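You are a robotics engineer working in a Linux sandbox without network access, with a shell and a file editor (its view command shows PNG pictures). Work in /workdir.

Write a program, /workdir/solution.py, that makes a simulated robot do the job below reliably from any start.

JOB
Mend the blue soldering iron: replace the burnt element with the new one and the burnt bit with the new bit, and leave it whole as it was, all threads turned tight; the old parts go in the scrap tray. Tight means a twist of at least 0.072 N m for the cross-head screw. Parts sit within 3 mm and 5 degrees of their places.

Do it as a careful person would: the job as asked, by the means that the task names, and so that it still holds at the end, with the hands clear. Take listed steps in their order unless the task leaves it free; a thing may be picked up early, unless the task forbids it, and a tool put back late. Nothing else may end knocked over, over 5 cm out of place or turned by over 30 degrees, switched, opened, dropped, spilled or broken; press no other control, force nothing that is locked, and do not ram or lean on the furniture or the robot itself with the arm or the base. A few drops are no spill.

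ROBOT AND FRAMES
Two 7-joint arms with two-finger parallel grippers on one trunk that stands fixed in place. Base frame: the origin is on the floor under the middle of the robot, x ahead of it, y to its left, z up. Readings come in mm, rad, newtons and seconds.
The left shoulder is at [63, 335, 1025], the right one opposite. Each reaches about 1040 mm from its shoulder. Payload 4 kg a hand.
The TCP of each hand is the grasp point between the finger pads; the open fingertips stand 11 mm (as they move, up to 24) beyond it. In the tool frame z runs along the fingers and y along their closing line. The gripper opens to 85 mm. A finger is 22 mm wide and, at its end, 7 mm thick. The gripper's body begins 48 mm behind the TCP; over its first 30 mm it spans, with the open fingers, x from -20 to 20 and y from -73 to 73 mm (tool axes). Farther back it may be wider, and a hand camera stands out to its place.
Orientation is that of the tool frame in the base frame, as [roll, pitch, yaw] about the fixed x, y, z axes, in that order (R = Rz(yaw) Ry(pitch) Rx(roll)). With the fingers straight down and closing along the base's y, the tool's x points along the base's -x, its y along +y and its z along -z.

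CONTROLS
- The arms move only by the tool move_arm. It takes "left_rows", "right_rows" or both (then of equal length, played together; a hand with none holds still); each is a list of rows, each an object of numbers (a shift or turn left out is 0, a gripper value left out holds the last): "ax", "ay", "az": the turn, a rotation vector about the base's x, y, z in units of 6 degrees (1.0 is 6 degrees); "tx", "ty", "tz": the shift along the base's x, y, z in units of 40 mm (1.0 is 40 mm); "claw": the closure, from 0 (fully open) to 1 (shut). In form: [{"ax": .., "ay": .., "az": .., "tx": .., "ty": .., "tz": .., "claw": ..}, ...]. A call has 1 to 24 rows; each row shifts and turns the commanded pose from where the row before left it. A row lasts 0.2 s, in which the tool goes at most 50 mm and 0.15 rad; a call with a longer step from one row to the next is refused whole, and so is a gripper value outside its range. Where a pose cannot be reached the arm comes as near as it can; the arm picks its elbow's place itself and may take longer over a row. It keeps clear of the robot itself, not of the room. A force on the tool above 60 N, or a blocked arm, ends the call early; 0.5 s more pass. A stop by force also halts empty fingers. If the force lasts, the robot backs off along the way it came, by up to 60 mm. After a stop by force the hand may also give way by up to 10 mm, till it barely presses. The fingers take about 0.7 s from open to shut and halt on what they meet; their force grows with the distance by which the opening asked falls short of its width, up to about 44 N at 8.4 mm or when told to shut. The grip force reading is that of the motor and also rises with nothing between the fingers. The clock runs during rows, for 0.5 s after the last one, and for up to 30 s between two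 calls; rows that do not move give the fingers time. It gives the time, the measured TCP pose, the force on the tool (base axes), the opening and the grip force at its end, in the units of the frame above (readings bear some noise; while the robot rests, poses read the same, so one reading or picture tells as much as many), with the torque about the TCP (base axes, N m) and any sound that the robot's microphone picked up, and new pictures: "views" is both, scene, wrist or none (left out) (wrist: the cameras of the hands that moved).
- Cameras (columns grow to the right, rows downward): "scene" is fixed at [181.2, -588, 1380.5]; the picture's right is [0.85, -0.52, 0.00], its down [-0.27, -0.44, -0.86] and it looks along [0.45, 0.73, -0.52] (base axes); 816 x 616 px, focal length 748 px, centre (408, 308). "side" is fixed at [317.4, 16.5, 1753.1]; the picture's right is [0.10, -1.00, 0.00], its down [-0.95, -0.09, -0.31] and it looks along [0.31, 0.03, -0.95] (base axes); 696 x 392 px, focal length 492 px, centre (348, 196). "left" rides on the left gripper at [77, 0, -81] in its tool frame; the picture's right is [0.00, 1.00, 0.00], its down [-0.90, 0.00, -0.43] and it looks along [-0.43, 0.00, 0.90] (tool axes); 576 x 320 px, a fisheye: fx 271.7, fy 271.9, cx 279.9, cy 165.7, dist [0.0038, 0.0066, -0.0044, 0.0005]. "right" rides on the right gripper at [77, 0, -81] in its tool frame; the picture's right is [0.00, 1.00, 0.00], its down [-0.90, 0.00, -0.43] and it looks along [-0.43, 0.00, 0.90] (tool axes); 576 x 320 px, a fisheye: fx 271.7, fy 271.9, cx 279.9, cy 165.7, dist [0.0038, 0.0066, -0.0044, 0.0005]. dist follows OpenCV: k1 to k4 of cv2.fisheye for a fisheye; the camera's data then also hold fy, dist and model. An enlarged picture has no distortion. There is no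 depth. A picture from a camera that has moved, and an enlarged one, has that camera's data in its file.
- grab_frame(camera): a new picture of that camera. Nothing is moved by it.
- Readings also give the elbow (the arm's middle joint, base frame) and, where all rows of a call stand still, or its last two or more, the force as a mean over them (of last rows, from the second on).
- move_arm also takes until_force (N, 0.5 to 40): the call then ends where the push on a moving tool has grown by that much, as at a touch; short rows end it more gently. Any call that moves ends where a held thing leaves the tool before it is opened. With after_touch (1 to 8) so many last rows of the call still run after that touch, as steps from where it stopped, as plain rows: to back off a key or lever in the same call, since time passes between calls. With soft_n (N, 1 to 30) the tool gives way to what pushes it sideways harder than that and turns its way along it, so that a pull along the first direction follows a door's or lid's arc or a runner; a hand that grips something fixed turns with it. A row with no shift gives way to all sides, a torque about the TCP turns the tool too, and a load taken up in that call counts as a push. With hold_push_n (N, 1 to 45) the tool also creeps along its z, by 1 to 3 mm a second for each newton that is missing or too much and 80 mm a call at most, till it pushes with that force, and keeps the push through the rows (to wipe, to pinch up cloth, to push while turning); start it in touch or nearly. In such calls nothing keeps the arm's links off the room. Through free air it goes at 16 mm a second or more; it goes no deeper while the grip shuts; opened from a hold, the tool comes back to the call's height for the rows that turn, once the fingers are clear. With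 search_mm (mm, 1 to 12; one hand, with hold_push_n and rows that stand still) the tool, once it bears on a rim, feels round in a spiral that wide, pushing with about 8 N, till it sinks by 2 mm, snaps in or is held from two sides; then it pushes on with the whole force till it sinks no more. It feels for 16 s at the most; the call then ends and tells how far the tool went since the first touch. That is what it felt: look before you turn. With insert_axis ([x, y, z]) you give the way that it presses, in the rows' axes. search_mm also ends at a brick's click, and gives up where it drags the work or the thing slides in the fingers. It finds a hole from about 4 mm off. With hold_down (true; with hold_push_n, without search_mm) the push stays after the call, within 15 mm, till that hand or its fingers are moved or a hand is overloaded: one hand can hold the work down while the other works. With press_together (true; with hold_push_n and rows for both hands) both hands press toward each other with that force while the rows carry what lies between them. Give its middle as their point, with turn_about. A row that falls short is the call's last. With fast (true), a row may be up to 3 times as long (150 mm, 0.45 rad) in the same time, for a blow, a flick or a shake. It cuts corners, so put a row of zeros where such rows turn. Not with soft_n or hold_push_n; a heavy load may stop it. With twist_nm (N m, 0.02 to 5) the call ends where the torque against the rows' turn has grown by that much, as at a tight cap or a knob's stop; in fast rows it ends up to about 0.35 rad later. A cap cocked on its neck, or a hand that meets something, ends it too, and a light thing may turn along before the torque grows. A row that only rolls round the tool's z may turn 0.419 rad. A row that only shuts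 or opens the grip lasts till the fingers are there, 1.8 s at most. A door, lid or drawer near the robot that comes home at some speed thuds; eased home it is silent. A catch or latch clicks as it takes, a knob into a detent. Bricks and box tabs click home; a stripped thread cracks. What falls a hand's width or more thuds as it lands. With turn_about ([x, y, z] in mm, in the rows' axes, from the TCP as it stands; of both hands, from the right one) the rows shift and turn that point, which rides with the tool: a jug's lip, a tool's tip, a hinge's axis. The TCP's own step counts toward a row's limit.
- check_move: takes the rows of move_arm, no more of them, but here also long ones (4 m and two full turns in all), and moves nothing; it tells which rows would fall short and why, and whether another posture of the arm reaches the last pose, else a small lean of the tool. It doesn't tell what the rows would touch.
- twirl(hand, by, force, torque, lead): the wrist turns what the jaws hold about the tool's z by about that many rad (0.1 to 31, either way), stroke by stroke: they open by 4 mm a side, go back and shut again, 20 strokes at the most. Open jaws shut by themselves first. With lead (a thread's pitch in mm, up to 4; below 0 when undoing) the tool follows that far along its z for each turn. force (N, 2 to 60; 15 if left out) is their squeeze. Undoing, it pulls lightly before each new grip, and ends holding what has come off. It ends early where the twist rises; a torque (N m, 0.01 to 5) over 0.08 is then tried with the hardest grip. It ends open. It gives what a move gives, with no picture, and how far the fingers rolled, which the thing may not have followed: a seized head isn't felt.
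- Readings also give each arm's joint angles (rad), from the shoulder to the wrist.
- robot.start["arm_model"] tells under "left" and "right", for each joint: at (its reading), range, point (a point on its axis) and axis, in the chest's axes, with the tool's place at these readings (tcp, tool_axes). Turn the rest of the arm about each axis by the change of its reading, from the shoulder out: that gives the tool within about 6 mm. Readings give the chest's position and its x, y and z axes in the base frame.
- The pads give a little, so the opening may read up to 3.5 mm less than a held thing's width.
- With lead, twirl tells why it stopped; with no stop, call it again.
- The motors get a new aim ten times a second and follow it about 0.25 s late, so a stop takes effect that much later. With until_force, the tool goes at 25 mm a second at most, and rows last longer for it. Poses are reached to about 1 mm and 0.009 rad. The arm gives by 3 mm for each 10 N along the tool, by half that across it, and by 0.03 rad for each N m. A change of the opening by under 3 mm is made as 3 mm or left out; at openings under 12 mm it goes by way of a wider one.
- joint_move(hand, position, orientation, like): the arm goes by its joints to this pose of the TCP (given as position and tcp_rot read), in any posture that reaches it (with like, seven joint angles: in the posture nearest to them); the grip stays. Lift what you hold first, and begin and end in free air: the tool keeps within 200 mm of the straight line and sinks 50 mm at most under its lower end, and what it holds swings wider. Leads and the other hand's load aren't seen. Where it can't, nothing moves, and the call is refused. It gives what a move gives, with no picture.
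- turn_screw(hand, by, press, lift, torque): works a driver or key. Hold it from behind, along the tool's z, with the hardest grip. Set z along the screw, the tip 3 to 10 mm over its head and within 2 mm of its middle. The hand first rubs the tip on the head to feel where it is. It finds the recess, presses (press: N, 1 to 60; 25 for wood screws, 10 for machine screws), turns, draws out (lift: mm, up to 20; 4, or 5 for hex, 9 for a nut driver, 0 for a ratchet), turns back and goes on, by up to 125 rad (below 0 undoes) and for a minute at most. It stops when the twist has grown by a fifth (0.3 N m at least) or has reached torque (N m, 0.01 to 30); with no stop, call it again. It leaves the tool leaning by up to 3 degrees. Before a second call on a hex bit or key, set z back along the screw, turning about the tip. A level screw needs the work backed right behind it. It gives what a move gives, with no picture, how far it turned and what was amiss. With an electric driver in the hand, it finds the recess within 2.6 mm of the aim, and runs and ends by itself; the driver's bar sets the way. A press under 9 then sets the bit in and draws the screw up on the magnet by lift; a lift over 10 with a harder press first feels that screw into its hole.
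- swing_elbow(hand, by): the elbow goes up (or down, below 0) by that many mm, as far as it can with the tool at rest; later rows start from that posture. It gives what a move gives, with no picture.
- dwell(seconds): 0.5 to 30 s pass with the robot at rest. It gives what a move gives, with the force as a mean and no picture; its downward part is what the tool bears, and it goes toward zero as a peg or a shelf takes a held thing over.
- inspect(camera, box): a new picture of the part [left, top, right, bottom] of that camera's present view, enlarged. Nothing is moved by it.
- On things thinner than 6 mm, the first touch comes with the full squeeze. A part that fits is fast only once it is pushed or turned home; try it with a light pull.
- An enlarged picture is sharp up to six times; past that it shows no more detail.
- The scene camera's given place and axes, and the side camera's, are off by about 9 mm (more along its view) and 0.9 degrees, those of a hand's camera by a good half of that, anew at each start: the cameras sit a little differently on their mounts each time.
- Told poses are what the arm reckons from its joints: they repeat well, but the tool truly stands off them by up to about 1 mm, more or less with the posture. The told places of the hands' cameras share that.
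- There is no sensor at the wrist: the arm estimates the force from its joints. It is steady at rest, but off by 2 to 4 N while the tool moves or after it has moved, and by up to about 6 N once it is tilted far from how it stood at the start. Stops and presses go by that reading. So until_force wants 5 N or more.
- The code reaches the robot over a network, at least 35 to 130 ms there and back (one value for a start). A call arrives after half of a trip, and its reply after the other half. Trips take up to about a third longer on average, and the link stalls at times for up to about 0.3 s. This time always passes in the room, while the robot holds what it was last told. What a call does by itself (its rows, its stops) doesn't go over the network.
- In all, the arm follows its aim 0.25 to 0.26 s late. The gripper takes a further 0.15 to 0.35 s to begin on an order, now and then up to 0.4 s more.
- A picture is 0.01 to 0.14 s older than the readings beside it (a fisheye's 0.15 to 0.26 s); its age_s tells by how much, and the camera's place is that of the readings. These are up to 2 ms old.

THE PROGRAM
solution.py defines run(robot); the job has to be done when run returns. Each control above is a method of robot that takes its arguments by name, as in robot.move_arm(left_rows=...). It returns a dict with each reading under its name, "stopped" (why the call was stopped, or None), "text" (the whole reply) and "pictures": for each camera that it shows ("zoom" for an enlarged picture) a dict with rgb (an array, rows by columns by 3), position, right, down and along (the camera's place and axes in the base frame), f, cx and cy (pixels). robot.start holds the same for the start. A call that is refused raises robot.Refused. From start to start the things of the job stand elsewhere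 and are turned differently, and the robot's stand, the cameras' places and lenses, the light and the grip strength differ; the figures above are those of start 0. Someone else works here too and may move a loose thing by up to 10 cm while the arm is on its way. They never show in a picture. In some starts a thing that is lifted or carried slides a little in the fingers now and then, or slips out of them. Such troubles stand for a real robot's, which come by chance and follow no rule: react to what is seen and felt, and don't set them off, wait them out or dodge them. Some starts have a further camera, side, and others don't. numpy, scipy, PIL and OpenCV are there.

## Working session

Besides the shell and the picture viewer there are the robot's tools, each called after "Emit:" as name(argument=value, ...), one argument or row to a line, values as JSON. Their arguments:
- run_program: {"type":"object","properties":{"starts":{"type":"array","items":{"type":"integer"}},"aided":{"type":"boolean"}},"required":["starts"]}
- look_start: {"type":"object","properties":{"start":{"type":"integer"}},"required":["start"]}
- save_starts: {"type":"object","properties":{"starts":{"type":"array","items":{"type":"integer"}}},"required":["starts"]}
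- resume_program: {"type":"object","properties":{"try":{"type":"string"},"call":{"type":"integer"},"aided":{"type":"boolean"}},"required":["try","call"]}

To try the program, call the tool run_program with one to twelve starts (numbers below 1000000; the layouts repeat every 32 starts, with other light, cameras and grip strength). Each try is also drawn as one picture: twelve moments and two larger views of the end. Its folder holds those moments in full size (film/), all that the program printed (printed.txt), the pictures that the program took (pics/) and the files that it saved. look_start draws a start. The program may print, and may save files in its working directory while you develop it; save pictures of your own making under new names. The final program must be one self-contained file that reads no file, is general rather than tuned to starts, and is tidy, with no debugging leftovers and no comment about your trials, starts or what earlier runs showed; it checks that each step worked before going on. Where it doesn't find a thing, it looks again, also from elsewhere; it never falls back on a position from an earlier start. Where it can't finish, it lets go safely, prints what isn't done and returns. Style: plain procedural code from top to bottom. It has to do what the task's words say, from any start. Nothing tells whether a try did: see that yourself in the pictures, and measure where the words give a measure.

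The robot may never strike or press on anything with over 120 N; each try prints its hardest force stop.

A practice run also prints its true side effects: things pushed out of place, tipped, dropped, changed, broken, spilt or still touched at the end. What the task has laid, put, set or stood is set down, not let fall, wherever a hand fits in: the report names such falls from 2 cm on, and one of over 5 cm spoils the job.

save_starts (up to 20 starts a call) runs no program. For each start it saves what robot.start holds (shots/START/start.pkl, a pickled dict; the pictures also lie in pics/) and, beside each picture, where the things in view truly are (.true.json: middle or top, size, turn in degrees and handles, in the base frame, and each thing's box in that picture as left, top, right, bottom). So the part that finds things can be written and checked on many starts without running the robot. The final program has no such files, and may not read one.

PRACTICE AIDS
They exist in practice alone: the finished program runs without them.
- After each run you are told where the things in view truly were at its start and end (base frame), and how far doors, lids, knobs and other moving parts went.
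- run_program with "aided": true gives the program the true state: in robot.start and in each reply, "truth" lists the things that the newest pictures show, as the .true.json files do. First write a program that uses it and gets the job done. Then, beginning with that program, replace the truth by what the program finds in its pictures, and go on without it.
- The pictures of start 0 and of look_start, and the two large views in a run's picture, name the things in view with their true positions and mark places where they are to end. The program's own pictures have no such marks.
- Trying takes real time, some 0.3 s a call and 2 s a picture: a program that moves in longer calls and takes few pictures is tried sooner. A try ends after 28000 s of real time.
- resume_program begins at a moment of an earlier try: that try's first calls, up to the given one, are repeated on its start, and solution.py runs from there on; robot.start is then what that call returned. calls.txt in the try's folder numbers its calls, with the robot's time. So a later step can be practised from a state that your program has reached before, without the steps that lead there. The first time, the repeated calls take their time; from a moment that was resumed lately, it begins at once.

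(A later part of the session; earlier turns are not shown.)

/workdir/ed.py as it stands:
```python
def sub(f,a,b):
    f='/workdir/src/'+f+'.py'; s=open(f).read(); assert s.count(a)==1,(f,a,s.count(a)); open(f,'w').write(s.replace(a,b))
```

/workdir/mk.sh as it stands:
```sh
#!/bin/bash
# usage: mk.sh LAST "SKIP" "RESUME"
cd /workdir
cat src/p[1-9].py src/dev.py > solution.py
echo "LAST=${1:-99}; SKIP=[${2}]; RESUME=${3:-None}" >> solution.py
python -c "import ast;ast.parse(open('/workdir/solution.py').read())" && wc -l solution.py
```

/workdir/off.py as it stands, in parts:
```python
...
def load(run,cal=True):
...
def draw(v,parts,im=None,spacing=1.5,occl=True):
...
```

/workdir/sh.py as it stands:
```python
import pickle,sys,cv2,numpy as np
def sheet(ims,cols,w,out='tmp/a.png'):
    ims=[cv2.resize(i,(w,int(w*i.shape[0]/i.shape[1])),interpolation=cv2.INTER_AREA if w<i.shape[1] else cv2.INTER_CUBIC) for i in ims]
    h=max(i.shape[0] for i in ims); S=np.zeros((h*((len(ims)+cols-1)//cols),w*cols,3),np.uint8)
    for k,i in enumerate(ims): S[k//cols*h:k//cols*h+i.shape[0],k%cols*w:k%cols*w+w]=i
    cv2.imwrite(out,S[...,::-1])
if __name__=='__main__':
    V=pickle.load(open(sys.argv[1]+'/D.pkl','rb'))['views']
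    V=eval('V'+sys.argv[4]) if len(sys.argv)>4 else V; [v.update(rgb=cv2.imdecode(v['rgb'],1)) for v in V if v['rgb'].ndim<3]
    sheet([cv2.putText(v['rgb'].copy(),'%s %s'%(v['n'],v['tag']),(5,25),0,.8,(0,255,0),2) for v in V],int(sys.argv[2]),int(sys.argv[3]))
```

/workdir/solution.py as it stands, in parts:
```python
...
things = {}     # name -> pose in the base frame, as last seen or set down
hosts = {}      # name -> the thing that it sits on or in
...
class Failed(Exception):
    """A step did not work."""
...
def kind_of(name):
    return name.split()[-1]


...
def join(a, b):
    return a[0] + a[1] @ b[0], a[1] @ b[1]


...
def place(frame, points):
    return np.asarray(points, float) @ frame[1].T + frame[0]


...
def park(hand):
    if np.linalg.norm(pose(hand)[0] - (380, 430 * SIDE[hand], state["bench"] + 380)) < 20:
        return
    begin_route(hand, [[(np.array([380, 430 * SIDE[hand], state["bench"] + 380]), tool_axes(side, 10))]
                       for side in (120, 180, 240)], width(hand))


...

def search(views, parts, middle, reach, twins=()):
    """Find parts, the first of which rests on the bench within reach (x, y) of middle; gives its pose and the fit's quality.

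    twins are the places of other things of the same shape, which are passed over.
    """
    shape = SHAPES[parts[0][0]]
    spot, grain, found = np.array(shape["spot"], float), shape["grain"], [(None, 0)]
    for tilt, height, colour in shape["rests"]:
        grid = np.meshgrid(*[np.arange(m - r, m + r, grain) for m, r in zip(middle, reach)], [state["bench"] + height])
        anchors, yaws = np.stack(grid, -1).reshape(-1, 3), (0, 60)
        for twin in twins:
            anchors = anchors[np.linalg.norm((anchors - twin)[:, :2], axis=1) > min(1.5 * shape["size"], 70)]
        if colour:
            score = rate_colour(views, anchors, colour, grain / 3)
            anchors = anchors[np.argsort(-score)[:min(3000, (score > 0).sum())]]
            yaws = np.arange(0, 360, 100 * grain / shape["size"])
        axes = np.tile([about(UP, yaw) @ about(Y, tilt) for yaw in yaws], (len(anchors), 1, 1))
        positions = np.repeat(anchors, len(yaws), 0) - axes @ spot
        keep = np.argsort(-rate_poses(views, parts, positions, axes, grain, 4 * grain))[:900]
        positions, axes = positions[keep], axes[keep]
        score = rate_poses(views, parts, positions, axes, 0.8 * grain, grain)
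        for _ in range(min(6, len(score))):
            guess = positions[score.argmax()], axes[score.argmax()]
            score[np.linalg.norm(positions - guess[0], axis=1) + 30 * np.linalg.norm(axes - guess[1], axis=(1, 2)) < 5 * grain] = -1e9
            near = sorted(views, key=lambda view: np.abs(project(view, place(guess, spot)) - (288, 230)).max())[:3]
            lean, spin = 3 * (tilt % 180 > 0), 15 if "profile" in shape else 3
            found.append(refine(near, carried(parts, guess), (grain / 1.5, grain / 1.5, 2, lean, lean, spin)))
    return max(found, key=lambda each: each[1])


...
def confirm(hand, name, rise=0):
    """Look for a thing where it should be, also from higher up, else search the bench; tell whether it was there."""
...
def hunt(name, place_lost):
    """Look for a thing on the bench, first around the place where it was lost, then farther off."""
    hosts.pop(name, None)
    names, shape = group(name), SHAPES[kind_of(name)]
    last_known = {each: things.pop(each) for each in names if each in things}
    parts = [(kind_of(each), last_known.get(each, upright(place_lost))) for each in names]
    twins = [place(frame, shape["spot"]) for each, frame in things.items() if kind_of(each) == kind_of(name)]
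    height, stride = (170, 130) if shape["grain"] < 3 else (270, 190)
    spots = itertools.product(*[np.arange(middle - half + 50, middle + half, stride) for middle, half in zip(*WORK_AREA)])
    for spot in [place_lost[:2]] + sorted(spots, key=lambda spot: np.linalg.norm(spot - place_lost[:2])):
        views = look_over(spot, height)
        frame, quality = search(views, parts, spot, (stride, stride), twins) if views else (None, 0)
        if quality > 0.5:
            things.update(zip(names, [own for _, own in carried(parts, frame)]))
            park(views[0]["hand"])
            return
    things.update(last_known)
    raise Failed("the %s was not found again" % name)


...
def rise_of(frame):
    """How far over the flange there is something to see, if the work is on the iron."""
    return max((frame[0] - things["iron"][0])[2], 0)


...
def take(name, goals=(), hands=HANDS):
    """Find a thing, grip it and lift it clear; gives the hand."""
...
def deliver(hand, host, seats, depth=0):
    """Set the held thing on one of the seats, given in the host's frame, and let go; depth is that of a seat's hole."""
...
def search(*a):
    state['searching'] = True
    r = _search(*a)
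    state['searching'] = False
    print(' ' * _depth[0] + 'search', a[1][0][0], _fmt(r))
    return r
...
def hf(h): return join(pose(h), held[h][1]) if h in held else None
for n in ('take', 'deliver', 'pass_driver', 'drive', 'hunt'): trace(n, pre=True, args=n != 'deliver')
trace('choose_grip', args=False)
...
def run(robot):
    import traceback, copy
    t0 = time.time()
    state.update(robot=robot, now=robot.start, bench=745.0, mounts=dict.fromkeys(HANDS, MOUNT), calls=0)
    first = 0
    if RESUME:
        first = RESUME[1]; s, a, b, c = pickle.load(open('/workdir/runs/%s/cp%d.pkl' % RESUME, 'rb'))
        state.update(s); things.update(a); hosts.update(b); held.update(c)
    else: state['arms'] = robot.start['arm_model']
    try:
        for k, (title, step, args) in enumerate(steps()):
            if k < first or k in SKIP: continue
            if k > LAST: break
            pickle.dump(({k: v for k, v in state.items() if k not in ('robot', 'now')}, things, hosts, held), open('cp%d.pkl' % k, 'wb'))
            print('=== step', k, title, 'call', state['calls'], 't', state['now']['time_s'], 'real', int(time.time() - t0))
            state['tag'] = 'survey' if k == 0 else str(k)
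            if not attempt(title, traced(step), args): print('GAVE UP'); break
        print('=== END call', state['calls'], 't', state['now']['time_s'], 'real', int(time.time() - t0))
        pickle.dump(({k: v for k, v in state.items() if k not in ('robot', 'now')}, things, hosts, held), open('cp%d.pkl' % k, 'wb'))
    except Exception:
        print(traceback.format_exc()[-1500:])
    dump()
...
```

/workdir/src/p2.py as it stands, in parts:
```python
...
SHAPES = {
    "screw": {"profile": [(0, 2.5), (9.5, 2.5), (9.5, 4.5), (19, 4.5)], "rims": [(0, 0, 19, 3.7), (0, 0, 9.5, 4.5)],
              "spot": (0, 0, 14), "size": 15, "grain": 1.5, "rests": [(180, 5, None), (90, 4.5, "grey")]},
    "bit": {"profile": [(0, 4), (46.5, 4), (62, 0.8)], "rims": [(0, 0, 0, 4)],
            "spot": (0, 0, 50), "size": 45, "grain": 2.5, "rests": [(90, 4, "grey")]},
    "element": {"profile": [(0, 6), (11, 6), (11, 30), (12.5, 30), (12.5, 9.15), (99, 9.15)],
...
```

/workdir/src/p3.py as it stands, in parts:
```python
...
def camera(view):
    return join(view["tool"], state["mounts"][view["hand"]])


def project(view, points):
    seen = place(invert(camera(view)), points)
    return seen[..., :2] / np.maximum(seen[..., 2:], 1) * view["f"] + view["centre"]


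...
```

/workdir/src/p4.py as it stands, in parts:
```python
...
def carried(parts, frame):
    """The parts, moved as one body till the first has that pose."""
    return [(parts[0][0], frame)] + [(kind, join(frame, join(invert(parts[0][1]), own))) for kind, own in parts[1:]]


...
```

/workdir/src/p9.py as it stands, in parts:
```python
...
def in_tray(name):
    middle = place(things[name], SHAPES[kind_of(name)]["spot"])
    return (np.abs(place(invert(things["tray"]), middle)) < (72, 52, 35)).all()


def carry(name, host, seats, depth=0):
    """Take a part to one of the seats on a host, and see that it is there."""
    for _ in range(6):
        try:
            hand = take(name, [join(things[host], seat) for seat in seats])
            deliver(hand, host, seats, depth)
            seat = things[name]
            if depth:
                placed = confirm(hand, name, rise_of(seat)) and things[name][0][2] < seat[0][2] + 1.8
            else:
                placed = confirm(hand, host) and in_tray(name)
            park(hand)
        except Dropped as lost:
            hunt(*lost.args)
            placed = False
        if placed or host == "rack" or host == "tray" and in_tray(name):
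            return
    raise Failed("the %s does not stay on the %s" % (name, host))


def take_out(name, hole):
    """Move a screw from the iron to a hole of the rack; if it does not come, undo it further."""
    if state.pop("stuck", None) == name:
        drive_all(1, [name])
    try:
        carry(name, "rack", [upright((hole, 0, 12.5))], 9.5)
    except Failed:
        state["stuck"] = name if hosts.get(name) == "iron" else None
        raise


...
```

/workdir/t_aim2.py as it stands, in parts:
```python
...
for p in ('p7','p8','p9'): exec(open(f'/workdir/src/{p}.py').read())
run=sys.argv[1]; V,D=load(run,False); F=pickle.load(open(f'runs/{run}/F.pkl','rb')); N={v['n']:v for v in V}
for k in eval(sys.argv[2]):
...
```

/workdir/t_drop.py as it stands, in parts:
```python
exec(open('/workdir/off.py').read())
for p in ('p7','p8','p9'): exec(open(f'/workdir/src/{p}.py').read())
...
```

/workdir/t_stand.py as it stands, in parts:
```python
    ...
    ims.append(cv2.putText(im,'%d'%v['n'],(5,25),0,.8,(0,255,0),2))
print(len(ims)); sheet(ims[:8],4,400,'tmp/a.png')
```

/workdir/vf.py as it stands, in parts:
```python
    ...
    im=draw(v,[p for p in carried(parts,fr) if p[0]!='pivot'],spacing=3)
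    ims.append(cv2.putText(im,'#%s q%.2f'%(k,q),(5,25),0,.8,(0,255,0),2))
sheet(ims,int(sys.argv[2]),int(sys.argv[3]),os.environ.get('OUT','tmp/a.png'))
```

```bash
cd /workdir && python - <<'E'
from ed import sub
sub('p4','def search(views, parts, middle, reach, twins=()):','def search(views, parts, middle, reach):')
sub('p4','''    twins are the places of other things of the same shape, which are passed over.
''','''    Other known things of the same shape are passed over.
''')
sub('p4','''    for tilt, height, colour in shape["rests"]:
''','''    twins = [place(frame, spot) for name, frame in things.items() if kind_of(name) == parts[0][0] and frame is not parts[0][1]]
    for tilt, height, colour in shape["rests"]:
''')
sub('p6','''    twins = [place(frame, shape["spot"]) for each, frame in things.items() if kind_of(each) == kind_of(name)]
''','')
sub('p6','(stride, stride), twins)','(stride, stride))')
s=open('src/p9.py').read()
a=s.index('def carry('); b=s.index('def take_out')
s=s[:a]+'''def carry(name, host, seats, depth=0):
    """Take a part to one of the seats on a host, and see that it is there."""
    for _ in range(6):
        holes = [(hosts[name], things[name])] if name in hosts else []
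        try:
            hand = take(name, [join(things[host], seat) for seat in seats])
            deliver(hand, host, seats, depth)
            seat = things[name]
            if depth:
                placed = confirm(hand, name, rise_of(seat)) and things[name][0][2] < seat[0][2] + 1.8
            else:
                placed = confirm(hand, host) and in_tray(name)
            park(hand)
        except Dropped as lost:
            find_dropped(*lost.args, holes + [(host, join(things[host], seats[0]))] * bool(depth))
            placed = False
        if placed or name not in hosts and (host == "rack" or host == "tray" and in_tray(name)):
            return
    raise Failed("the %s does not stay on the %s" % (name, host))


'''+s[b:]
s=s.replace('''def carry(''','''def find_dropped(name, place_lost, holes):
    """A part that fell right over one of the holes is looked for in it when it is taken again, any other on the bench."""
    for host, frame in holes:
        if np.linalg.norm((frame[0] - place_lost)[:2]) < 8:
            hosts[name], things[name] = host, frame
            return
    hunt(name, place_lost)


def carry(''')
open('src/p9.py','w').write(s)
sub('dev',"for n in ('take', 'deliver',","for n in ('take', 'lay_in_the_open', 'deliver',")
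sub('dev',"first = RESUME[1]; s, a, b, c = pickle","first = RESUME[1]; s, a, b, c = pickle")
E
./mk.sh 99 && python -m pyflakes solution.py 2>/dev/null | head
```

```text
1583 solution.py
```

Emit:
run_program(
  starts=[0,1,5,2],
  aided=true,
)

```text
start 0: the program ran to its end; ended at 2516 s after 1285 calls; force stops 0; side effects: none; picture: runs/028_start0/film.png
truly, at the start (base frame, mm): new element middle [552.0, 212.0, 789.0], turned 19.0 degrees; new bit middle [655.0, 275.0, 777.0], turned -89.0 degrees; cross-head screw middle [636.0, 101.0, 882.0], turned -90.0 degrees; cross-head screw middle [603.0, 120.0, 882.0], turned -90.0 degrees; burnt element middle [625.0, 120.0, 918.0], turned -90.0 degrees; burnt bit middle [625.0, 120.0, 977.0], turned -90.0 degrees; iron scrap top [656.0, -192.0, 744.0], turned -108.0 degrees
truly, at the end (base frame, mm): new element middle [625.0, 120.0, 918.0], turned 30.0 degrees; new bit middle [655.0, 275.0, 777.0], turned -89.0 degrees; cross-head screw middle [636.0, 101.0, 887.0], turned 92.0 degrees; cross-head screw middle [603.0, 120.0, 884.0], turned -33.0 degrees; burnt element middle [660.0, -177.0, 764.0], turned -148.0 degrees; burnt bit middle [646.0, -221.0, 748.0], turned 73.0 degrees; iron scrap top [656.0, -192.0, 744.0], turned -108.0 degrees

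start 1: the program ran to its end; ended at 2319 s after 1139 calls; force stops 0; side effects: none; picture: runs/028_start1/film.png
truly, at the start (base frame, mm): new element middle [452.0, 423.0, 760.0], turned 107.0 degrees; new bit middle [620.0, 376.0, 777.0], turned -55.0 degrees; cross-head screw middle [586.0, 101.0, 882.0], turned -90.0 degrees; cross-head screw middle [586.0, 139.0, 882.0], turned -90.0 degrees; cross-head screw middle [553.0, 120.0, 882.0], turned -90.0 degrees; burnt element middle [575.0, 120.0, 918.0], turned -90.0 degrees; burnt bit middle [575.0, 120.0, 977.0], turned -90.0 degrees; iron scrap top [585.0, -230.0, 744.0], turned -90.0 degrees
truly, at the end (base frame, mm): new element middle [575.0, 120.0, 918.0], turned 150.0 degrees; new bit middle [620.0, 376.0, 777.0], turned -55.0 degrees; cross-head screw middle [586.0, 101.0, 887.0], turned -19.0 degrees; cross-head screw middle [586.0, 139.0, 887.0], turned 137.0 degrees; cross-head screw middle [553.0, 120.0, 882.0], turned 177.0 degrees; burnt element middle [585.0, -217.0, 764.0], turned -54.0 degrees; burnt bit middle [585.0, -254.0, 748.0], turned 89.0 degrees; iron scrap top [585.0, -229.0, 744.0], turned -91.0 degrees; spares block middle [594.0, 413.0, 751.0], turned -55.0 degrees

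start 5: the program ran to its end; ended at 2695 s after 1497 calls; force stops 0; side effects: none; picture: runs/028_start5/film.png
truly, at the start (base frame, mm): new element middle [528.0, -9.0, 789.0], turned -20.0 degrees; new bit middle [568.0, 154.0, 777.0], turned -70.0 degrees; cross-head screw middle [636.0, -11.0, 882.0], turned -90.0 degrees; cross-head screw middle [603.0, -30.0, 882.0], turned -90.0 degrees; burnt element middle [625.0, -30.0, 918.0], turned -90.0 degrees; burnt bit middle [625.0, -30.0, 977.0], turned -90.0 degrees; iron scrap top [712.0, -379.0, 744.0], turned -88.0 degrees; cross screwdriver middle [493.0, -269.0, 755.0], turned 53.0 degrees; spares block middle [552.0, 196.0, 751.0], turned -70.0 degrees; screw block middle [625.0, -197.0, 751.0], turned -81.0 degrees
truly, at the end (base frame, mm): new element middle [625.0, -30.0, 918.0], turned -29.0 degrees; new bit middle [568.0, 154.0, 777.0], turned -70.0 degrees; cross-head screw middle [636.0, -49.0, 887.0], turned -102.0 degrees; cross-head screw middle [636.0, -11.0, 887.0], turned 59.0 degrees; cross-head screw middle [603.0, -30.0, 882.0], turned 49.0 degrees; burnt element middle [712.0, -391.0, 764.0], turned 130.0 degrees; burnt bit middle [712.0, -354.0, 748.0], turned -87.0 degrees; iron scrap top [712.0, -379.0, 744.0], turned -88.0 degrees; cross screwdriver middle [492.0, -269.0, 753.0], turned 57.0 degrees

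start 2: the program ran to its end; ended at 1810 s after 872 calls; force stops 0; side effects: none; picture: runs/028_start2/film.png
truly, at the start (base frame, mm): new element middle [527.0, 131.0, 789.0], turned 70.0 degrees; new bit middle [604.0, 243.0, 777.0], turned -119.0 degrees; cross-head screw middle [636.0, 1.0, 882.0], turned -90.0 degrees; cross-head screw middle [603.0, 20.0, 882.0], turned -90.0 degrees; burnt element middle [625.0, 20.0, 918.0], turned -90.0 degrees; burnt bit middle [625.0, 20.0, 977.0], turned -90.0 degrees; iron scrap top [693.0, -386.0, 744.0], turned -103.0 degrees; cross screwdriver middle [516.0, -214.0, 755.0], turned 99.0 degrees
truly, at the end (base frame, mm): new element middle [625.0, 20.0, 918.0], turned 90.0 degrees; new bit middle [605.0, 242.0, 777.0], turned -120.0 degrees; cross-head screw middle [636.0, 1.0, 887.0], turned 1.0 degrees; cross-head screw middle [465.0, -103.0, 744.0], turned 73.0 degrees; burnt element middle [698.0, -372.0, 764.0], turned 117.0 degrees; burnt bit middle [686.0, -424.0, 748.0], turned -103.0 degrees; iron scrap top [694.0, -387.0, 744.0], turned -102.0 degrees; cross screwdriver middle [513.0, -214.0, 755.0], turned 99.0 degrees
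```

```bash
cd /workdir; for s in 0 1 5 2; do echo "--- $s"; grep -n "=== \|Trouble\|GAVE\|>hunt\|>lay_in\|>pass_driver\|NO READINGS" runs/028_start$s/log.txt | cut -c1-150; done
```

```text
--- 0
1:=== step 0 finding the things call 0 t 0.0 real 0
2:INSPECT HAS NO READINGS
9:=== step 1 scrapping the burnt bit call 33 t 76.8 real 176
27:=== step 2 undoing the screws call 55 t 147.1 real 257
35:>pass_driver (right) c 65 t 161.3
92:>pass_driver (left) c 136 t 314.1
97:>pass_driver (right) c 157 t 360.5
326:>pass_driver (left) c 441 t 959.2
334:=== step 3 taking out the first screw call 474 t 1046.2 real 1823
353:=== step 4 taking out the second screw call 506 t 1106.9 real 1908
372:=== step 5 taking out the third screw call 537 t 1168.1 real 2002
391:=== step 6 scrapping the burnt element call 567 t 1231.2 real 2108
409:=== step 7 fitting the new element call 591 t 1277.6 real 2175
513:Trouble in fitting the new element: the new element could not be set down
536:=== step 8 putting in the third screw call 879 t 1670.1 real 2721
555:=== step 9 putting in the second screw call 913 t 1733.6 real 2814
583:=== step 10 putting in the first screw call 981 t 1832.6 real 2997
605:=== step 11 tightening the screws call 1029 t 1905.2 real 3115
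613:>pass_driver (right) c 1038 t 1919.3
695:Trouble in tightening the screws: the first screw or the driver's tip is not seen
696:>pass_driver (left) c 1111 t 2080.5
711:>pass_driver (right) c 1153 t 2184.3
754:Trouble in tightening the screws: the first screw or the driver's tip is not seen
755:>pass_driver (left) c 1183 t 2253.6
770:>pass_driver (right) c 1222 t 2356.7
813:Trouble in tightening the screws: the first screw or the driver's tip is not seen
814:>pass_driver (left) c 1252 t 2425.8
822:GAVE UP
823:=== END call 1283 t 2515.8 real 3967
--- 1
1:=== step 0 finding the things call 0 t 0.0 real 0
2:INSPECT HAS NO READINGS
9:=== step 1 scrapping the burnt bit call 33 t 73.5 real 182
27:=== step 2 undoing the screws call 56 t 143.4 real 265
35:>pass_driver (right) c 65 t 156.4
104:>pass_driver (left) c 152 t 335.4
109:>pass_driver (right) c 174 t 384.3
207:>pass_driver (left) c 298 t 634.3
211:>pass_driver (right) c 311 t 666.6
238:>pass_driver (left) c 347 t 732.5
243:>pass_driver (right) c 367 t 775.6
519:>pass_driver (left) c 555 t 1150.1
560:=== step 3 taking out the first screw call 590 t 1233.9 real 2038
606:=== step 4 taking out the second screw call 621 t 1288.6 real 2118
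652:=== step 5 taking out the third screw call 652 t 1349.3 real 2215
698:=== step 6 scrapping the burnt element call 682 t 1411.3 real 2317
735:=== step 7 fitting the new element call 705 t 1452.9 real 2375
780:=== step 8 putting in the third screw call 735 t 1499.2 real 2438
826:=== step 9 putting in the second screw call 766 t 1546.9 real 2508
866:=== step 10 putting in the first screw call 791 t 1584.4 real 2566
913:=== step 11 tightening the screws call 823 t 1640.1 real 2653
930:>pass_driver (right) c 833 t 1654.5
1114:Trouble in tightening the screws: the first screw or the driver's tip is not seen
1115:>pass_driver (left) c 937 t 1866.6
1170:>pass_driver (right) c 981 t 1970.4
1244:Trouble in tightening the screws: the first screw or the driver's tip is not seen
1245:>pass_driver (left) c 1017 t 2050.6
1302:>pass_driver (right) c 1060 t 2150.9
1371:Trouble in tightening the screws: the first screw or the driver's tip is not seen
1372:>pass_driver (left) c 1094 t 2224.3
1411:GAVE UP
1412:=== END call 1128 t 2319.0 real 3628
--- 5
1:=== step 0 finding the things call 0 t 0.0 real 0
2:INSPECT HAS NO READINGS
9:=== step 1 scrapping the burnt bit call 35 t 76.6 real 180
27:=== step 2 undoing the screws call 57 t 146.0 real 265
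35:>pass_driver (right) c 67 t 159.0
116:>pass_driver (left) c 165 t 368.1
120:>pass_driver (right) c 181 t 402.2
331:>pass_driver (left) c 428 t 902.2
339:=== step 3 taking out the first screw call 460 t 981.4 real 1660
358:=== step 4 taking out the second screw call 490 t 1032.3 real 1731
378:=== step 5 taking out the third screw call 515 t 1072.5 real 1792
397:=== step 6 scrapping the burnt element call 549 t 1133.2 real 1896
416:=== step 7 fitting the new element call 574 t 1183.0 real 1970
434:=== step 8 putting in the third screw call 601 t 1227.3 real 2035
454:=== step 9 putting in the second screw call 634 t 1285.6 real 2136
473:=== step 10 putting in the first screw call 659 t 1323.3 real 2194
493:=== step 11 tightening the screws call 695 t 1384.8 real 2288
501:>pass_driver (right) c 704 t 1396.9
709:Trouble in tightening the screws: the first screw does not turn
710:>pass_driver (left) c 930 t 1767.5
725:>pass_driver (right) c 967 t 1853.2
936:Trouble in tightening the screws: the first screw does not turn
937:>pass_driver (left) c 1202 t 2211.0
952:>pass_driver (right) c 1237 t 2294.2
1165:Trouble in tightening the screws: the first screw does not turn
1166:>pass_driver (left) c 1466 t 2622.5
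1174:GAVE UP
1175:=== END call 1494 t 2695.0 real 4677
--- 2
1:=== step 0 finding the things call 0 t 0.0 real 0
2:INSPECT HAS NO READINGS
9:=== step 1 scrapping the burnt bit call 33 t 74.5 real 166
27:=== step 2 undoing the screws call 54 t 143.6 real 248
35:>pass_driver (right) c 63 t 156.4
110:>pass_driver (left) c 154 t 352.2
115:>pass_driver (right) c 176 t 397.4
326:>pass_driver (left) c 425 t 928.3
334:=== step 3 taking out the first screw call 454 t 999.0 real 1698
345:>hunt (first screw,[ 632.14 -119.43  944.58]) c 470 t 1026.8
352:=== step 4 taking out the second screw call 509 t 1115.7 real 1844
371:=== step 5 taking out the third screw call 534 t 1157.0 real 1905
391:=== step 6 scrapping the burnt element call 564 t 1212.1 real 1987
409:=== step 7 fitting the new element call 587 t 1255.5 real 2051
427:=== step 8 putting in the third screw call 612 t 1298.4 real 2110
446:=== step 9 putting in the second screw call 642 t 1345.0 real 2177
465:=== step 10 putting in the first screw call 668 t 1385.3 real 2238
474:  >hunt (first screw,[689.45  89.05 744.3 ]) c 676 t 1401.6
478: >lay_in_the_open (first screw) c 688 t 1428.6
483: >lay_in_the_open (first screw) c 692 t 1437.4
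490:   >hunt (first screw,[746.79 124.79 758.79]) c 703 t 1457.2
494: >lay_in_the_open (first screw) c 713 t 1476.2
503: >lay_in_the_open (first screw) c 723 t 1499.0
510:   >hunt (first screw,[677.78  67.85 764.79]) c 732 t 1518.0
514: >lay_in_the_open (first screw) c 744 t 1545.0
519: >lay_in_the_open (first screw) c 748 t 1553.6
526:   >hunt (first screw,[730.27 124.98 758.78]) c 759 t 1573.7
532: >lay_in_the_open (first screw) c 789 t 1631.7
539:   >hunt (first screw,[787.46 131.61 758.76]) c 797 t 1647.3
555:Trouble in putting in the first screw: the first screw could not be taken
558: >lay_in_the_open (first screw) c 803 t 1663.2
565:   >hunt (first screw,[834.97 235.63 744.32]) c 811 t 1680.9
569: >lay_in_the_open (first screw) c 817 t 1699.0
576:   >hunt (first screw,[897.04 335.08 758.74]) c 825 t 1714.3
583: >lay_in_the_open (first screw) c 844 t 1759.8
614:Trouble in putting in the first screw: the left hand finds no way to get there
620: >lay_in_the_open (first screw) c 857 t 1783.9
653:Trouble in putting in the first screw: the left hand finds no way to get there
657:GAVE UP
658:=== END call 871 t 1810.3 real 2764
```

```bash
cd /workdir && sed -n 500,712p runs/028_start5/log.txt | grep -v "fit#" | sed 's/  */ /g' | cut -c1-170
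```

```text
take -> right 
>pass_driver (right) c 704 t 1396.9
>drive (first screw,-1) c 714 t 1421.1
 take_stations -> lean 7.0
 watch -> 4.48 tip [ -2.02 0.1 164.43] grip [-0.78 0.13 3.44]
 watch -> 4.59 tip [ 0.24 0.1 163.58] grip [-0.17 0.13 2.58]
 watch -> 4.63 tip [ 0.24 0.22 163.58] grip [-0.17 0.12 2.58]
 watch -> 4.62 tip [ -1.26 0.21 164.04] grip [-0.69 0.12 3.05]
 spun tip-head [-1.5 -0.74 -3.29] F [0.2 1.6 5.4] M [ 0.23 0.39 -0.04]
 stroke -> 0 t 1485.3 TRUE [603.0, -30.0, 886.0] [877.0, 896.0] tilt 0 yaw -33.0
 watch -> 4.60 tip [ -2.67 0.21 163.79] grip [-1.07 0.12 2.8 ]
 spun tip-head [-1.44 0.14 -3.52] F [0.4 0.5 5.7] M [0.39 0.41 0.03]
 stroke -> 0 t 1501.4 TRUE [603.0, -30.0, 886.0] [876.0, 895.0] tilt 0 yaw 57.0
 watch -> 4.22 tip [ -3.42 0.21 163.69] grip [-1.19 0.12 2.71]
 spun tip-head [-1.18 -0.27 -3.92] F [ 0.6 -0.1 6. ] M [0.43 0.52 0.13]
 stroke -> 0 t 1517.4 TRUE [603.0, -30.0, 885.0] [876.0, 895.0] tilt 0 yaw 146.0
 watch -> 3.69 tip [ -4.3 0.21 163.57] grip [-1.48 0.12 2.59]
 spun tip-head [-1.01 0.31 -3.78] F [0.4 2.2 5.3] M [0.31 0.34 0.1 ]
 stroke -> 0 t 1532.8 TRUE [603.0, -30.0, 884.0] [875.0, 894.0] tilt 0 yaw -124.0
 watch -> 3.20 tip [ -4.94 0.21 163.53] grip [-1.62 0.12 2.57]
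 spun tip-head [-1.62 -0.11 -4.05] F [-0.8 2.6 6.3] M [0.07 0.5 0.09]
 stroke -> 0 t 1548.7 TRUE [603.0, -30.0, 884.0] [874.0, 893.0] tilt 0 yaw -34.0
 watch -> 2.70 tip [ -5.98 0.21 163.62] grip [-1.81 0.12 2.67]
 spun tip-head [-1.07 0.33 -3.99] F [0.5 1. 6.2] M [0.57 0.27 0.06]
 stroke -> 0 t 1564.6 TRUE [603.0, -30.0, 883.0] [874.0, 893.0] tilt 0 yaw 56.0
 watch -> 2.17 tip [ -6.6 0.21 163.98] grip [-2.05 0.12 3.05]
 spun tip-head [-1.64 0.27 -4.62] F [-0.1 0.2 5.2] M [0.26 0.5 0.04]
 stroke -> 0 t 1579.8 TRUE [603.0, -30.0, 883.0] [873.0, 892.0] tilt 0 yaw 145.0
 watch -> 1.96 tip [ -6.77 0.21 163.67] grip [-1.97 0.12 2.74]
 spun tip-head [-1.04 -0.42 -4.58] F [0.2 1.1 4.7] M [0.35 0.26 0.01]
 stroke -> 0 t 1595.1 TRUE [603.0, -30.0, 882.0] [873.0, 892.0] tilt 0 yaw -125.0
 watch -> 1.87 tip [ -7.26 0.21 163.55] grip [-2.1 0.12 2.63]
 STOP 799 move_arm stopped in row 9 (left hand): the torque grew by the amount asked
 spun tip-head [-0.32 -1.15 -4.46] F [ 1.5 -1. 1.4] M [0.26 0.11 0.03]
 stroke -> 0.02 t 1605.5 TRUE [603.0, -30.0, 882.0] [872.0, 891.0] tilt 0 yaw 134.0
 watch -> 1.75 tip [ -7.74 0.21 163.59] grip [-2.09 0.12 2.69]
 STOP 806 move_arm stopped in row 3 (left hand): the torque grew by the amount asked
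 spun tip-head [-0.01 -1.16 -4.29] F [ 3.8 -1.6 1.3] M [-0.01 0.38 -0.16]
 stroke -> -0.12 t 1612.3 TRUE [603.0, -30.0, 882.0] [872.0, 891.0] tilt 0 yaw 124.0
 watch -> 1.59 tip [ -8.23 0.21 163.56] grip [-1.6 0.12 2.69]
 STOP 816 move_arm stopped in row 4 (left hand): the torque grew by the amount asked
 spun tip-head [ 0.04 -2.74 -4.02] F [ 2.7 -1.5 1.4] M [ 0.09 -0.12 -0.37]
 stroke -> -0.39 t 1621.8 TRUE [603.0, -30.0, 882.0] [872.0, 891.0] tilt 0 yaw 113.0
 watch -> 1.30 tip [ -8.93 0.21 163.42] grip [-1.6 0.12 2.59]
 STOP 824 move_arm stopped in row 5 (left hand): the torque grew by the amount asked
 spun tip-head [-0.24 -2.46 -3.84] F [ 3.4 -2.1 0.1] M [ 0.29 0.11 -0.21]
 stroke -> -0.22 t 1629.9 TRUE [603.0, -30.0, 882.0] [872.0, 891.0] tilt 0 yaw 102.0
 watch -> 0.69 tip [ -9.35 0.21 163.33] grip [-1.87 0.12 2.5 ]
 STOP 832 move_arm stopped in row 12 (left hand): the torque grew by the amount asked
 spun tip-head [-0.05 -1.54 -3.25] F [2.5 1.8 0.6] M [-0.11 0.14 0.16]
 stroke -> 0.18 t 1639.4 TRUE [603.0, -30.0, 882.0] [872.0, 891.0] tilt 0 yaw 100.0
 watch -> 0.48 tip [ -8.72 0.21 163.43] grip [-1.8 0.12 2.58]
 STOP 839 move_arm stopped in row 12 (left hand): the torque grew by the amount asked
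 spun tip-head [ 0.03 -0.78 -3.03] F [1.3 0. 0. ] M [ 0.25 -0.02 -0.14]
 stroke -> -0.16 t 1648.3 TRUE [603.0, -30.0, 882.0] [872.0, 891.0] tilt 0 yaw 97.0
 watch -> 0.45 tip [ -8.88 0.21 163.16] grip [-1.96 0.12 2.31]
 STOP 846 move_arm stopped in row 13 (left hand): the torque grew by the amount asked
 spun tip-head [-0.38 -1.21 -2.5 ] F [ 2.8 -0.6 0.3] M [0.23 0.4 0.1 ]
 stroke -> 0.13 t 1657.3 TRUE [603.0, -30.0, 882.0] [872.0, 891.0] tilt 0 yaw 94.0
 watch -> 0.40 tip [ -8.62 0.21 163.19] grip [-2.06 0.12 2.33]
 STOP 855 move_arm stopped in row 13 (left hand): the torque grew by the amount asked
 spun tip-head [-0.68 -1.09 -2.61] F [ 1.9 -0.7 0.7] M [0.24 0.06 0.19]
 stroke -> 0.18 t 1668.1 TRUE [603.0, -30.0, 882.0] [872.0, 891.0] tilt 0 yaw 91.0
 watch -> 0.32 tip [ -8.81 0.21 163.34] grip [-2.14 0.12 2.48]
 STOP 863 move_arm stopped in row 14 (left hand): the torque grew by the amount asked
 spun tip-head [-0.82 -1.48 -2.81] F [ 1.8 -0.8 -1.4] M [0.19 0.18 0.15]
 stroke -> 0.16 t 1678.1 TRUE [603.0, -30.0, 882.0] [872.0, 891.0] tilt 0 yaw 89.0
 watch -> 0.26 tip [ -8.59 0.21 163.53] grip [-2.08 0.12 2.66]
 STOP 871 move_arm stopped in row 15 (left hand): the torque grew by the amount asked
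 spun tip-head [-0.3 -1.1 -3.02] F [1.6 0.2 0.5] M [0.1 0.18 0.11]
 stroke -> 0.12 t 1688.4 TRUE [603.0, -30.0, 882.0] [872.0, 891.0] tilt 0 yaw 86.0
 watch -> 0.29 tip [ -8.69 0.21 163.34] grip [-2.22 0.12 2.47]
 STOP 880 move_arm stopped in row 15 (left hand): the torque grew by the amount asked
 spun tip-head [-0.29 -1.34 -2.84] F [1.6 0.5 0.6] M [0.16 0.29 0.16]
 stroke -> 0.18 t 1699.7 TRUE [603.0, -30.0, 882.0] [872.0, 891.0] tilt 0 yaw 83.0
 watch -> 0.31 tip [ -8.65 0.21 163.43] grip [-2.34 0.12 2.56]
 STOP 888 move_arm stopped in row 16 (left hand): the torque grew by the amount asked
 spun tip-head [-0.4 -1.82 -2.88] F [ 1.6 -2. 1.5] M [ 0.53 0.21 -0.04]
 stroke -> -0.05 t 1710.2 TRUE [603.0, -30.0, 882.0] [872.0, 891.0] tilt 0 yaw 81.0
 watch -> 0.34 tip [ -8.42 0.21 163.32] grip [-2.3 0.12 2.44]
 STOP 895 move_arm stopped in row 16 (left hand): the torque grew by the amount asked
 spun tip-head [-0.26 -0.99 -2.94] F [ 2. -0.1 0.7] M [0.11 0.36 0.16]
 stroke -> 0.19 t 1720.1 TRUE [603.0, -30.0, 882.0] [872.0, 891.0] tilt 0 yaw 78.0
 watch -> 0.41 tip [ -8.67 0.21 162.93] grip [-2.27 0.12 2.06]
 STOP 902 move_arm stopped in row 17 (left hand): the torque grew by the amount asked
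 spun tip-head [-0.34 -1.47 -2.56] F [ 2.3 -0.8 -0.5] M [0.15 0.25 0.06]
 stroke -> 0.08 t 1730.3 TRUE [603.0, -30.0, 882.0] [872.0, 891.0] tilt 0 yaw 76.0
 watch -> 0.32 tip [ -8.07 0.21 163.42] grip [-2.13 0.12 2.53]
 STOP 911 move_arm stopped in row 17 (left hand): the torque grew by the amount asked
 spun tip-head [-0.34 -1.32 -2.99] F [-0.3 1.3 1.2] M [ 0.03 0.06 -0.03]
 stroke -> -0.03 t 1742.7 TRUE [603.0, -30.0, 882.0] [872.0, 891.0] tilt 0 yaw 74.0
 watch -> 0.29 tip [ -7.41 0.21 163.44] grip [-2.07 0.12 2.53]
 STOP 918 move_arm stopped in row 18 (left hand): the torque grew by the amount asked
 spun tip-head [-0.53 -1.12 -3.07] F [0.9 0.2 0.6] M [0.22 0.21 0.23]
 stroke -> 0.24 t 1753.3 TRUE [603.0, -30.0, 882.0] [872.0, 891.0] tilt 0 yaw 74.0
 watch -> 0.33 tip [ -7.46 0.21 163.25] grip [-2.29 0.12 2.33]
 STOP 927 move_arm stopped in row 18 (left hand): the torque grew by the amount asked
 spun tip-head [-0.65 -1.28 -2.78] F [ 1.3 -0.6 1.2] M [ 0.23 -0.04 0.06]
 stroke -> 0.04 t 1765.2 TRUE [603.0, -30.0, 882.0] [872.0, 891.0] tilt 0 yaw 73.0
Traceback (most recent call last):
 File "solution.py", line 1557, in g
 try: return step(*a)
 ~~~~^^^^
 File "solution.py", line 1328, in drive_all
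 elif drive(waiting[0], way):
 ~~~~~^^^^^^^^^^^^^^^^^
 File "solution.py", line 1542, in drive
 return _drive(name, way)
 File "solution.py", line 1495, in g
 try: r = f(*a, **k)
 ~^^^^^^^^^
 File "solution.py", line 1308, in drive
 raise Failed("the %s does not turn" % name)
<run_path>.Failed: the first screw does not turn

Trouble in tightening the screws: the first screw does not turn
>pass_driver (left) c 930 t 1767.5
```

```bash
cd /workdir && sed -n 613,696p runs/028_start0/log.txt | sed 's/  */ /g' | cut -c1-170
```

```text
>pass_driver (right) c 1038 t 1919.3
 fit#257 v [1041] ['pivot', 'driver'] q 0.70 d [-0.47 -0.09 1.86] [0.02 2.44 0.59]
 fit#258 v [1041] ['pivot', 'driver'] q 0.65 d [-2.84 0.24 6.15] [ 0. -0.91 0.88]
 fit#259 v [1044] ['driver'] q 0.70 d [-0.85 1.27 -0.2 ] [-0.3 0.08 -0. ]
>drive (first screw,-1) c 1050 t 1947.6
 take_stations -> lean 0.0
 fit#260 v [1059] ['iron', 'element'] q 0.81 d [ 0.17 -0.96 -0.73] [-0. -0. 0.11]
 fit#261 v [1061] ['iron', 'element'] q 0.71 d [-1.8 1.23 1.14] [0. 0. 0.05]
 fit#262 v [1062] ['iron', 'element'] q 0.86 d [0.4 0.11 0.23] [-0. -0. 0.2]
 fit#263 v [1063] ['screw'] q 0.49 d [0.01 0.02 0.05] [-0.06 0.06 -0. ]
 fit#264 v [1063] ['pivot', 'driver'] q 0.51 d [-1.01 0. 1.26] [-0. -1.01 -0. ]
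 fit#265 v [1063] ['pivot', 'driver'] q 0.51 d [-0.93 0. 1.28] [-0. -1.05 -0. ]
 watch -> 5.06 tip [ -2.92 0.36 162.24] grip [-0.21 -0.46 1.27]
 fit#266 v [1066] ['iron', 'element'] q 0.74 d [-0.35 0.25 -0.49] [-0. 0. -0.41]
 fit#267 v [1067] ['screw'] q 0.54 d [ 0.15 -0.04 -0.08] [0.1 0.24 0. ]
 fit#268 v [1067] ['pivot', 'driver'] q 0.56 d [ 0.17 -0. 0.5 ] [ 0. 0.59 -0. ]
 fit#269 v [1067] ['pivot', 'driver'] q 0.55 d [-0.06 -0. 0.51] [0. 0.7 0. ]
 watch -> 4.98 tip [ -1.25 0.36 162.77] grip [-0.19 -0.46 1.77]
 fit#270 v [1069] ['screw'] q 0.51 d [0.03 0.01 0.05] [-0.07 0.01 0. ]
 fit#271 v [1069] ['pivot', 'driver'] q 0.46 d [0. 0.26 0. ] [-0.13 0. -0. ]
 fit#272 v [1069] ['pivot', 'driver'] q 0.46 d [0. 0.26 0. ] [-0.13 0. -0. ]
 watch -> 5.03 tip [ -1.25 0.95 162.77] grip [-0.19 -0.23 1.77]
 fit#273 v [1071] ['screw'] q 0.51 d [ 0.21 -0.05 -0.07] [0.07 0.22 0. ]
 fit#274 v [1071] ['pivot', 'driver'] q 0.58 d [-0.22 -0. 0.35] [ 0. -0.29 0. ]
 fit#275 v [1071] ['pivot', 'driver'] q 0.58 d [-0.2 0. 0.35] [ 0. -0.3 0. ]
 watch -> 4.96 tip [ -2.21 0.95 163.11] grip [-0.34 -0.23 2.12]
 spun tip-head [-1.05 -0.36 -3.39] F [ 0.8 -2. 5.6] M [0.45 0.22 0.16]
 stroke -> 0 t 2014.7 TRUE [603.0, 120.0, 886.0] [877.0, 896.0] tilt 0 yaw -26.0
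 fit#276 v [1078] ['screw'] q 0.53 d [ 0.14 -0.09 -0.25] [0.14 0.19 0. ]
 fit#277 v [1078] ['pivot', 'driver'] q 0.57 d [-0.52 0. 0.14] [0. 0.03 0. ]
 fit#278 v [1078] ['pivot', 'driver'] q 0.54 d [-1.19 -0. 0.17] [0. 0.39 0. ]
 watch -> 4.70 tip [ -2.66 0.95 163.25] grip [-0.87 -0.23 2.26]
 spun tip-head [-0.97 0.01 -3.87] F [-0.7 -2.5 4.6] M [0.56 0.02 0.14]
 stroke -> 0 t 2030.5 TRUE [603.0, 120.0, 886.0] [876.0, 895.0] tilt 0 yaw 67.0
 fit#279 v [1085] ['screw'] q 0.40 d [ 0.09 -0.1 -0.33] [0.23 0.11 0. ]
 fit#280 v [1085] ['pivot', 'driver'] q 0.52 d [-0.63 0. -0.02] [0. 0.02 0. ]
 fit#281 v [1085] ['pivot', 'driver'] q 0.54 d [-0.92 -0. -0.04] [0. 0.17 0. ]
 watch -> 4.37 tip [ -3.23 0.95 163.22] grip [-1.5 -0.23 2.24]
 spun tip-head [-1.02 0.21 -4.41] F [-0.2 -1.5 4.6] M [0.27 0.02 0.11]
 stroke -> 0 t 2046.9 TRUE [603.0, 120.0, 885.0] [876.0, 895.0] tilt 0 yaw 157.0
 fit#282 v [1093] ['screw'] q 0.30 d [ 0.12 -0.02 -0.01] [0.03 0.15 0. ]
 fit#283 v [1093] ['pivot', 'driver'] q 0.58 d [-0.39 -0. 0.33] [0. 0.26 0. ]
 fit#284 v [1093] ['pivot', 'driver'] q 0.59 d [-0.66 0. 0.3 ] [ 0. 0.39 -0. ]
 watch -> 4.36 tip [ -2.96 0.94 163.56] grip [-1.96 -0.23 2.57]
 spun tip-head [-0.85 0.27 -5.15] F [ 0.2 -2.1 3.6] M [0.44 0.19 0.16]
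 stroke -> 0 t 2064.1 TRUE [603.0, 120.0, 884.0] [875.0, 894.0] tilt 0 yaw -118.0
 fit#285 v [1102] ['screw'] q 0.28 d [ 0.17 -0.03 0.02] [ 0.02 0.14 -0. ]
 fit#286 v [1102] ['pivot', 'driver'] q 0.62 d [ 0.33 -0. 0.05] [ 0. -0.03 0. ]
 fit#287 v [1102] ['pivot', 'driver'] q 0.63 d [ 0.41 -0. 0.05] [ 0. -0.07 0. ]
 watch -> 4.38 tip [ -2.71 0.94 163.62] grip [-1.62 -0.23 2.62]
 spun tip-head [-0.92 -0.04 -6.04] F [-1.4 -1.4 2.7] M [-0.2 0.02 0.01]
 stroke -> 0 t 2080.5 TRUE [603.0, 120.0, 884.0] [874.0, 893.0] tilt 0 yaw -33.0
 fit#288 v [1109] ['screw'] q 0.22 d [ 0.14 -0.02 0.05] [0.02 0.19 0. ]
 fit#289 v [1109] ['pivot', 'driver'] q 0.50 d [ 0.52 0. -2.71] [-0. 0.37 -0. ]
 fit#290 v [1109] ['pivot', 'driver'] q 0.61 d [ 0.44 0. -4.02] [-0. 0.41 -0. ]
 fit#291 v [1110] ['screw'] q 0.22 d [ 0.13 -0.01 0.06] [ 0.01 0.18 -0. ]
 fit#292 v [1110] ['pivot', 'driver'] q 0.59 d [-0.05 -0. -0.13] [0. 0.02 0. ]
 fit#293 v [1110] ['pivot', 'driver'] q 0.59 d [-0.07 -0. -0.13] [0. 0.03 0. ]
 fit#294 v [1111] ['screw'] q 0.22 d [ 0.13 -0.01 0.07] [0.02 0.22 0. ]
 fit#295 v [1111] ['pivot', 'driver'] q 0.59 d [-0.04 -0. 0.03] [0. 0.02 0. ]
 fit#296 v [1111] ['pivot', 'driver'] q 0.60 d [-0.02 -0. 0.04] [0. 0.01 0. ]
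Traceback (most recent call last):
 File "solution.py", line 1557, in g
 try: return step(*a)
 ~~~~^^^^
 File "solution.py", line 1328, in drive_all
 elif drive(waiting[0], way):
 ~~~~~^^^^^^^^^^^^^^^^^
 File "solution.py", line 1542, in drive
 return _drive(name, way)
 File "solution.py", line 1495, in g
 try: r = f(*a, **k)
 ~^^^^^^^^^
 File "solution.py", line 1297, in drive
 height = watch(name, iron_seen)
 File "solution.py", line 1495, in g
 try: r = f(*a, **k)
 ~^^^^^^^^^
 File "solution.py", line 1247, in watch
 raise Failed("the %s or the driver's tip is not seen" % name)
<run_path>.Failed: the first screw or the driver's tip is not seen

Trouble in tightening the screws: the first screw or the driver's tip is not seen
>pass_driver (left) c 1111 t 2080.5
```

```bash
cd /workdir && cat > vz.py <<'E'
# usage: vz.py run cols width fits... : zoomed on the part
exec(open('/workdir/off.py').read())
run=sys.argv[1]; V,D=load(run,False); F=pickle.load(open(f'runs/{run}/F.pkl','rb')); N={v['n']:v for v in V}
ims=[]; R=float(os.environ.get('R',20))
for k in sys.argv[4:]:
    ns,tools,parts,spread,(fr,q),th,he=F[int(k)]
    v=dict(N[ns[0]]); v['tool']=tools[0]
    P=[p for p in carried(parts,fr) if p[0]!='pivot']; c=place(P[0][1],SHAPES[P[0][0]]['spot'])
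    u=project(v,c); z=240/(v['f']*R/np.linalg.norm(c-camera(v)[0]))
    v['rgb']=cv2.warpAffine(v['rgb'],np.array([[z,0,240-u[0]*z],[0,z,240-u[1]*z]]),(480,480),flags=cv2.INTER_CUBIC); v['f']*=z; v['centre']=(v['centre']-u)*z+240
    im=draw(v,P,spacing=1.5)
    ims.append(cv2.putText(im,'#%s q%.2f'%(k,q),(5,25),0,.8,(0,255,0),2))
sheet(ims,int(sys.argv[2]),int(sys.argv[3]),os.environ.get('OUT','tmp/a.png'))
E
python vz.py 028_start0 3 480 273 276 279 282 285 288; grep -n "\['screw'\]" runs/028_start5/log.txt | sed -n '/^5[2-9][0-9]\|^6[0-3]/p' | cut -c1-120
```

```text
63:  fit#26 v [105] ['screw'] q 0.61 d [0.05 0.07 0.29] [-0.1   0.11  0.  ]
523:  fit#253 v [735] ['screw'] q 0.62 d [-0.24  0.09 -0.01] [-0.08 -0.17 -0.  ]
529:  fit#256 v [742] ['screw'] q 0.64 d [ 0.02 -0.01 -0.02] [-0.01  0.05 -0.  ]
535:  fit#259 v [749] ['screw'] q 0.54 d [-0.08 -0.08 -0.38] [ 0.12 -0.14 -0.  ]
541:  fit#262 v [757] ['screw'] q 0.50 d [-0.01 -0.14 -0.53] [ 0.24 -0.04  0.  ]
547:  fit#265 v [764] ['screw'] q 0.51 d [-0.02 -0.12 -0.49] [ 0.21 -0.06  0.  ]
553:  fit#268 v [772] ['screw'] q 0.42 d [-0.02 -0.12 -0.49] [ 0.25 -0.01  0.  ]
559:  fit#271 v [780] ['screw'] q 0.38 d [ 0.   -0.14 -0.53] [ 0.29 -0.01 -0.  ]
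565:  fit#274 v [787] ['screw'] q 0.35 d [-0.06 -0.03 -0.21] [ 0.05 -0.13 -0.  ]
571:  fit#277 v [794] ['screw'] q 0.31 d [-0.03 -0.01 -0.1 ] [ 0.03 -0.02 -0.  ]
578:  fit#280 v [802] ['screw'] q 0.34 d [ 0.07 -0.05 -0.11] [0.07 0.12 0.  ]
585:  fit#283 v [809] ['screw'] q 0.24 d [-0.02 -0.01 -0.08] [ 0.03 -0.01  0.  ]
588:  fit#286 v [810] ['screw'] q 0.30 d [-0.01 -0.03 -0.16] [ 0.05 -0.07 -0.  ]
595:  fit#289 v [819] ['screw'] q 0.33 d [ 0.01 -0.07 -0.29] [0.19 0.03 0.  ]
602:  fit#292 v [827] ['screw'] q 0.51 d [-0.09 -0.13 -0.61] [ 0.24 -0.18 -0.  ]
609:  fit#295 v [835] ['screw'] q 0.51 d [-0.03 -0.04 -0.21] [ 0.03 -0.01 -0.  ]
616:  fit#298 v [842] ['screw'] q 0.56 d [ 0.02 -0.01 -0.03] [-0.03  0.03  0.  ]
623:  fit#301 v [849] ['screw'] q 0.54 d [-0.01 -0.01 -0.05] [-0.01  0.08 -0.  ]
630:  fit#304 v [858] ['screw'] q 0.59 d [ 0.02 -0.03 -0.08] [0.01 0.09 0.  ]
637:  fit#307 v [866] ['screw'] q 0.56 d [-0.01 -0.01 -0.06] [-0.05 -0.05 -0.  ]
```

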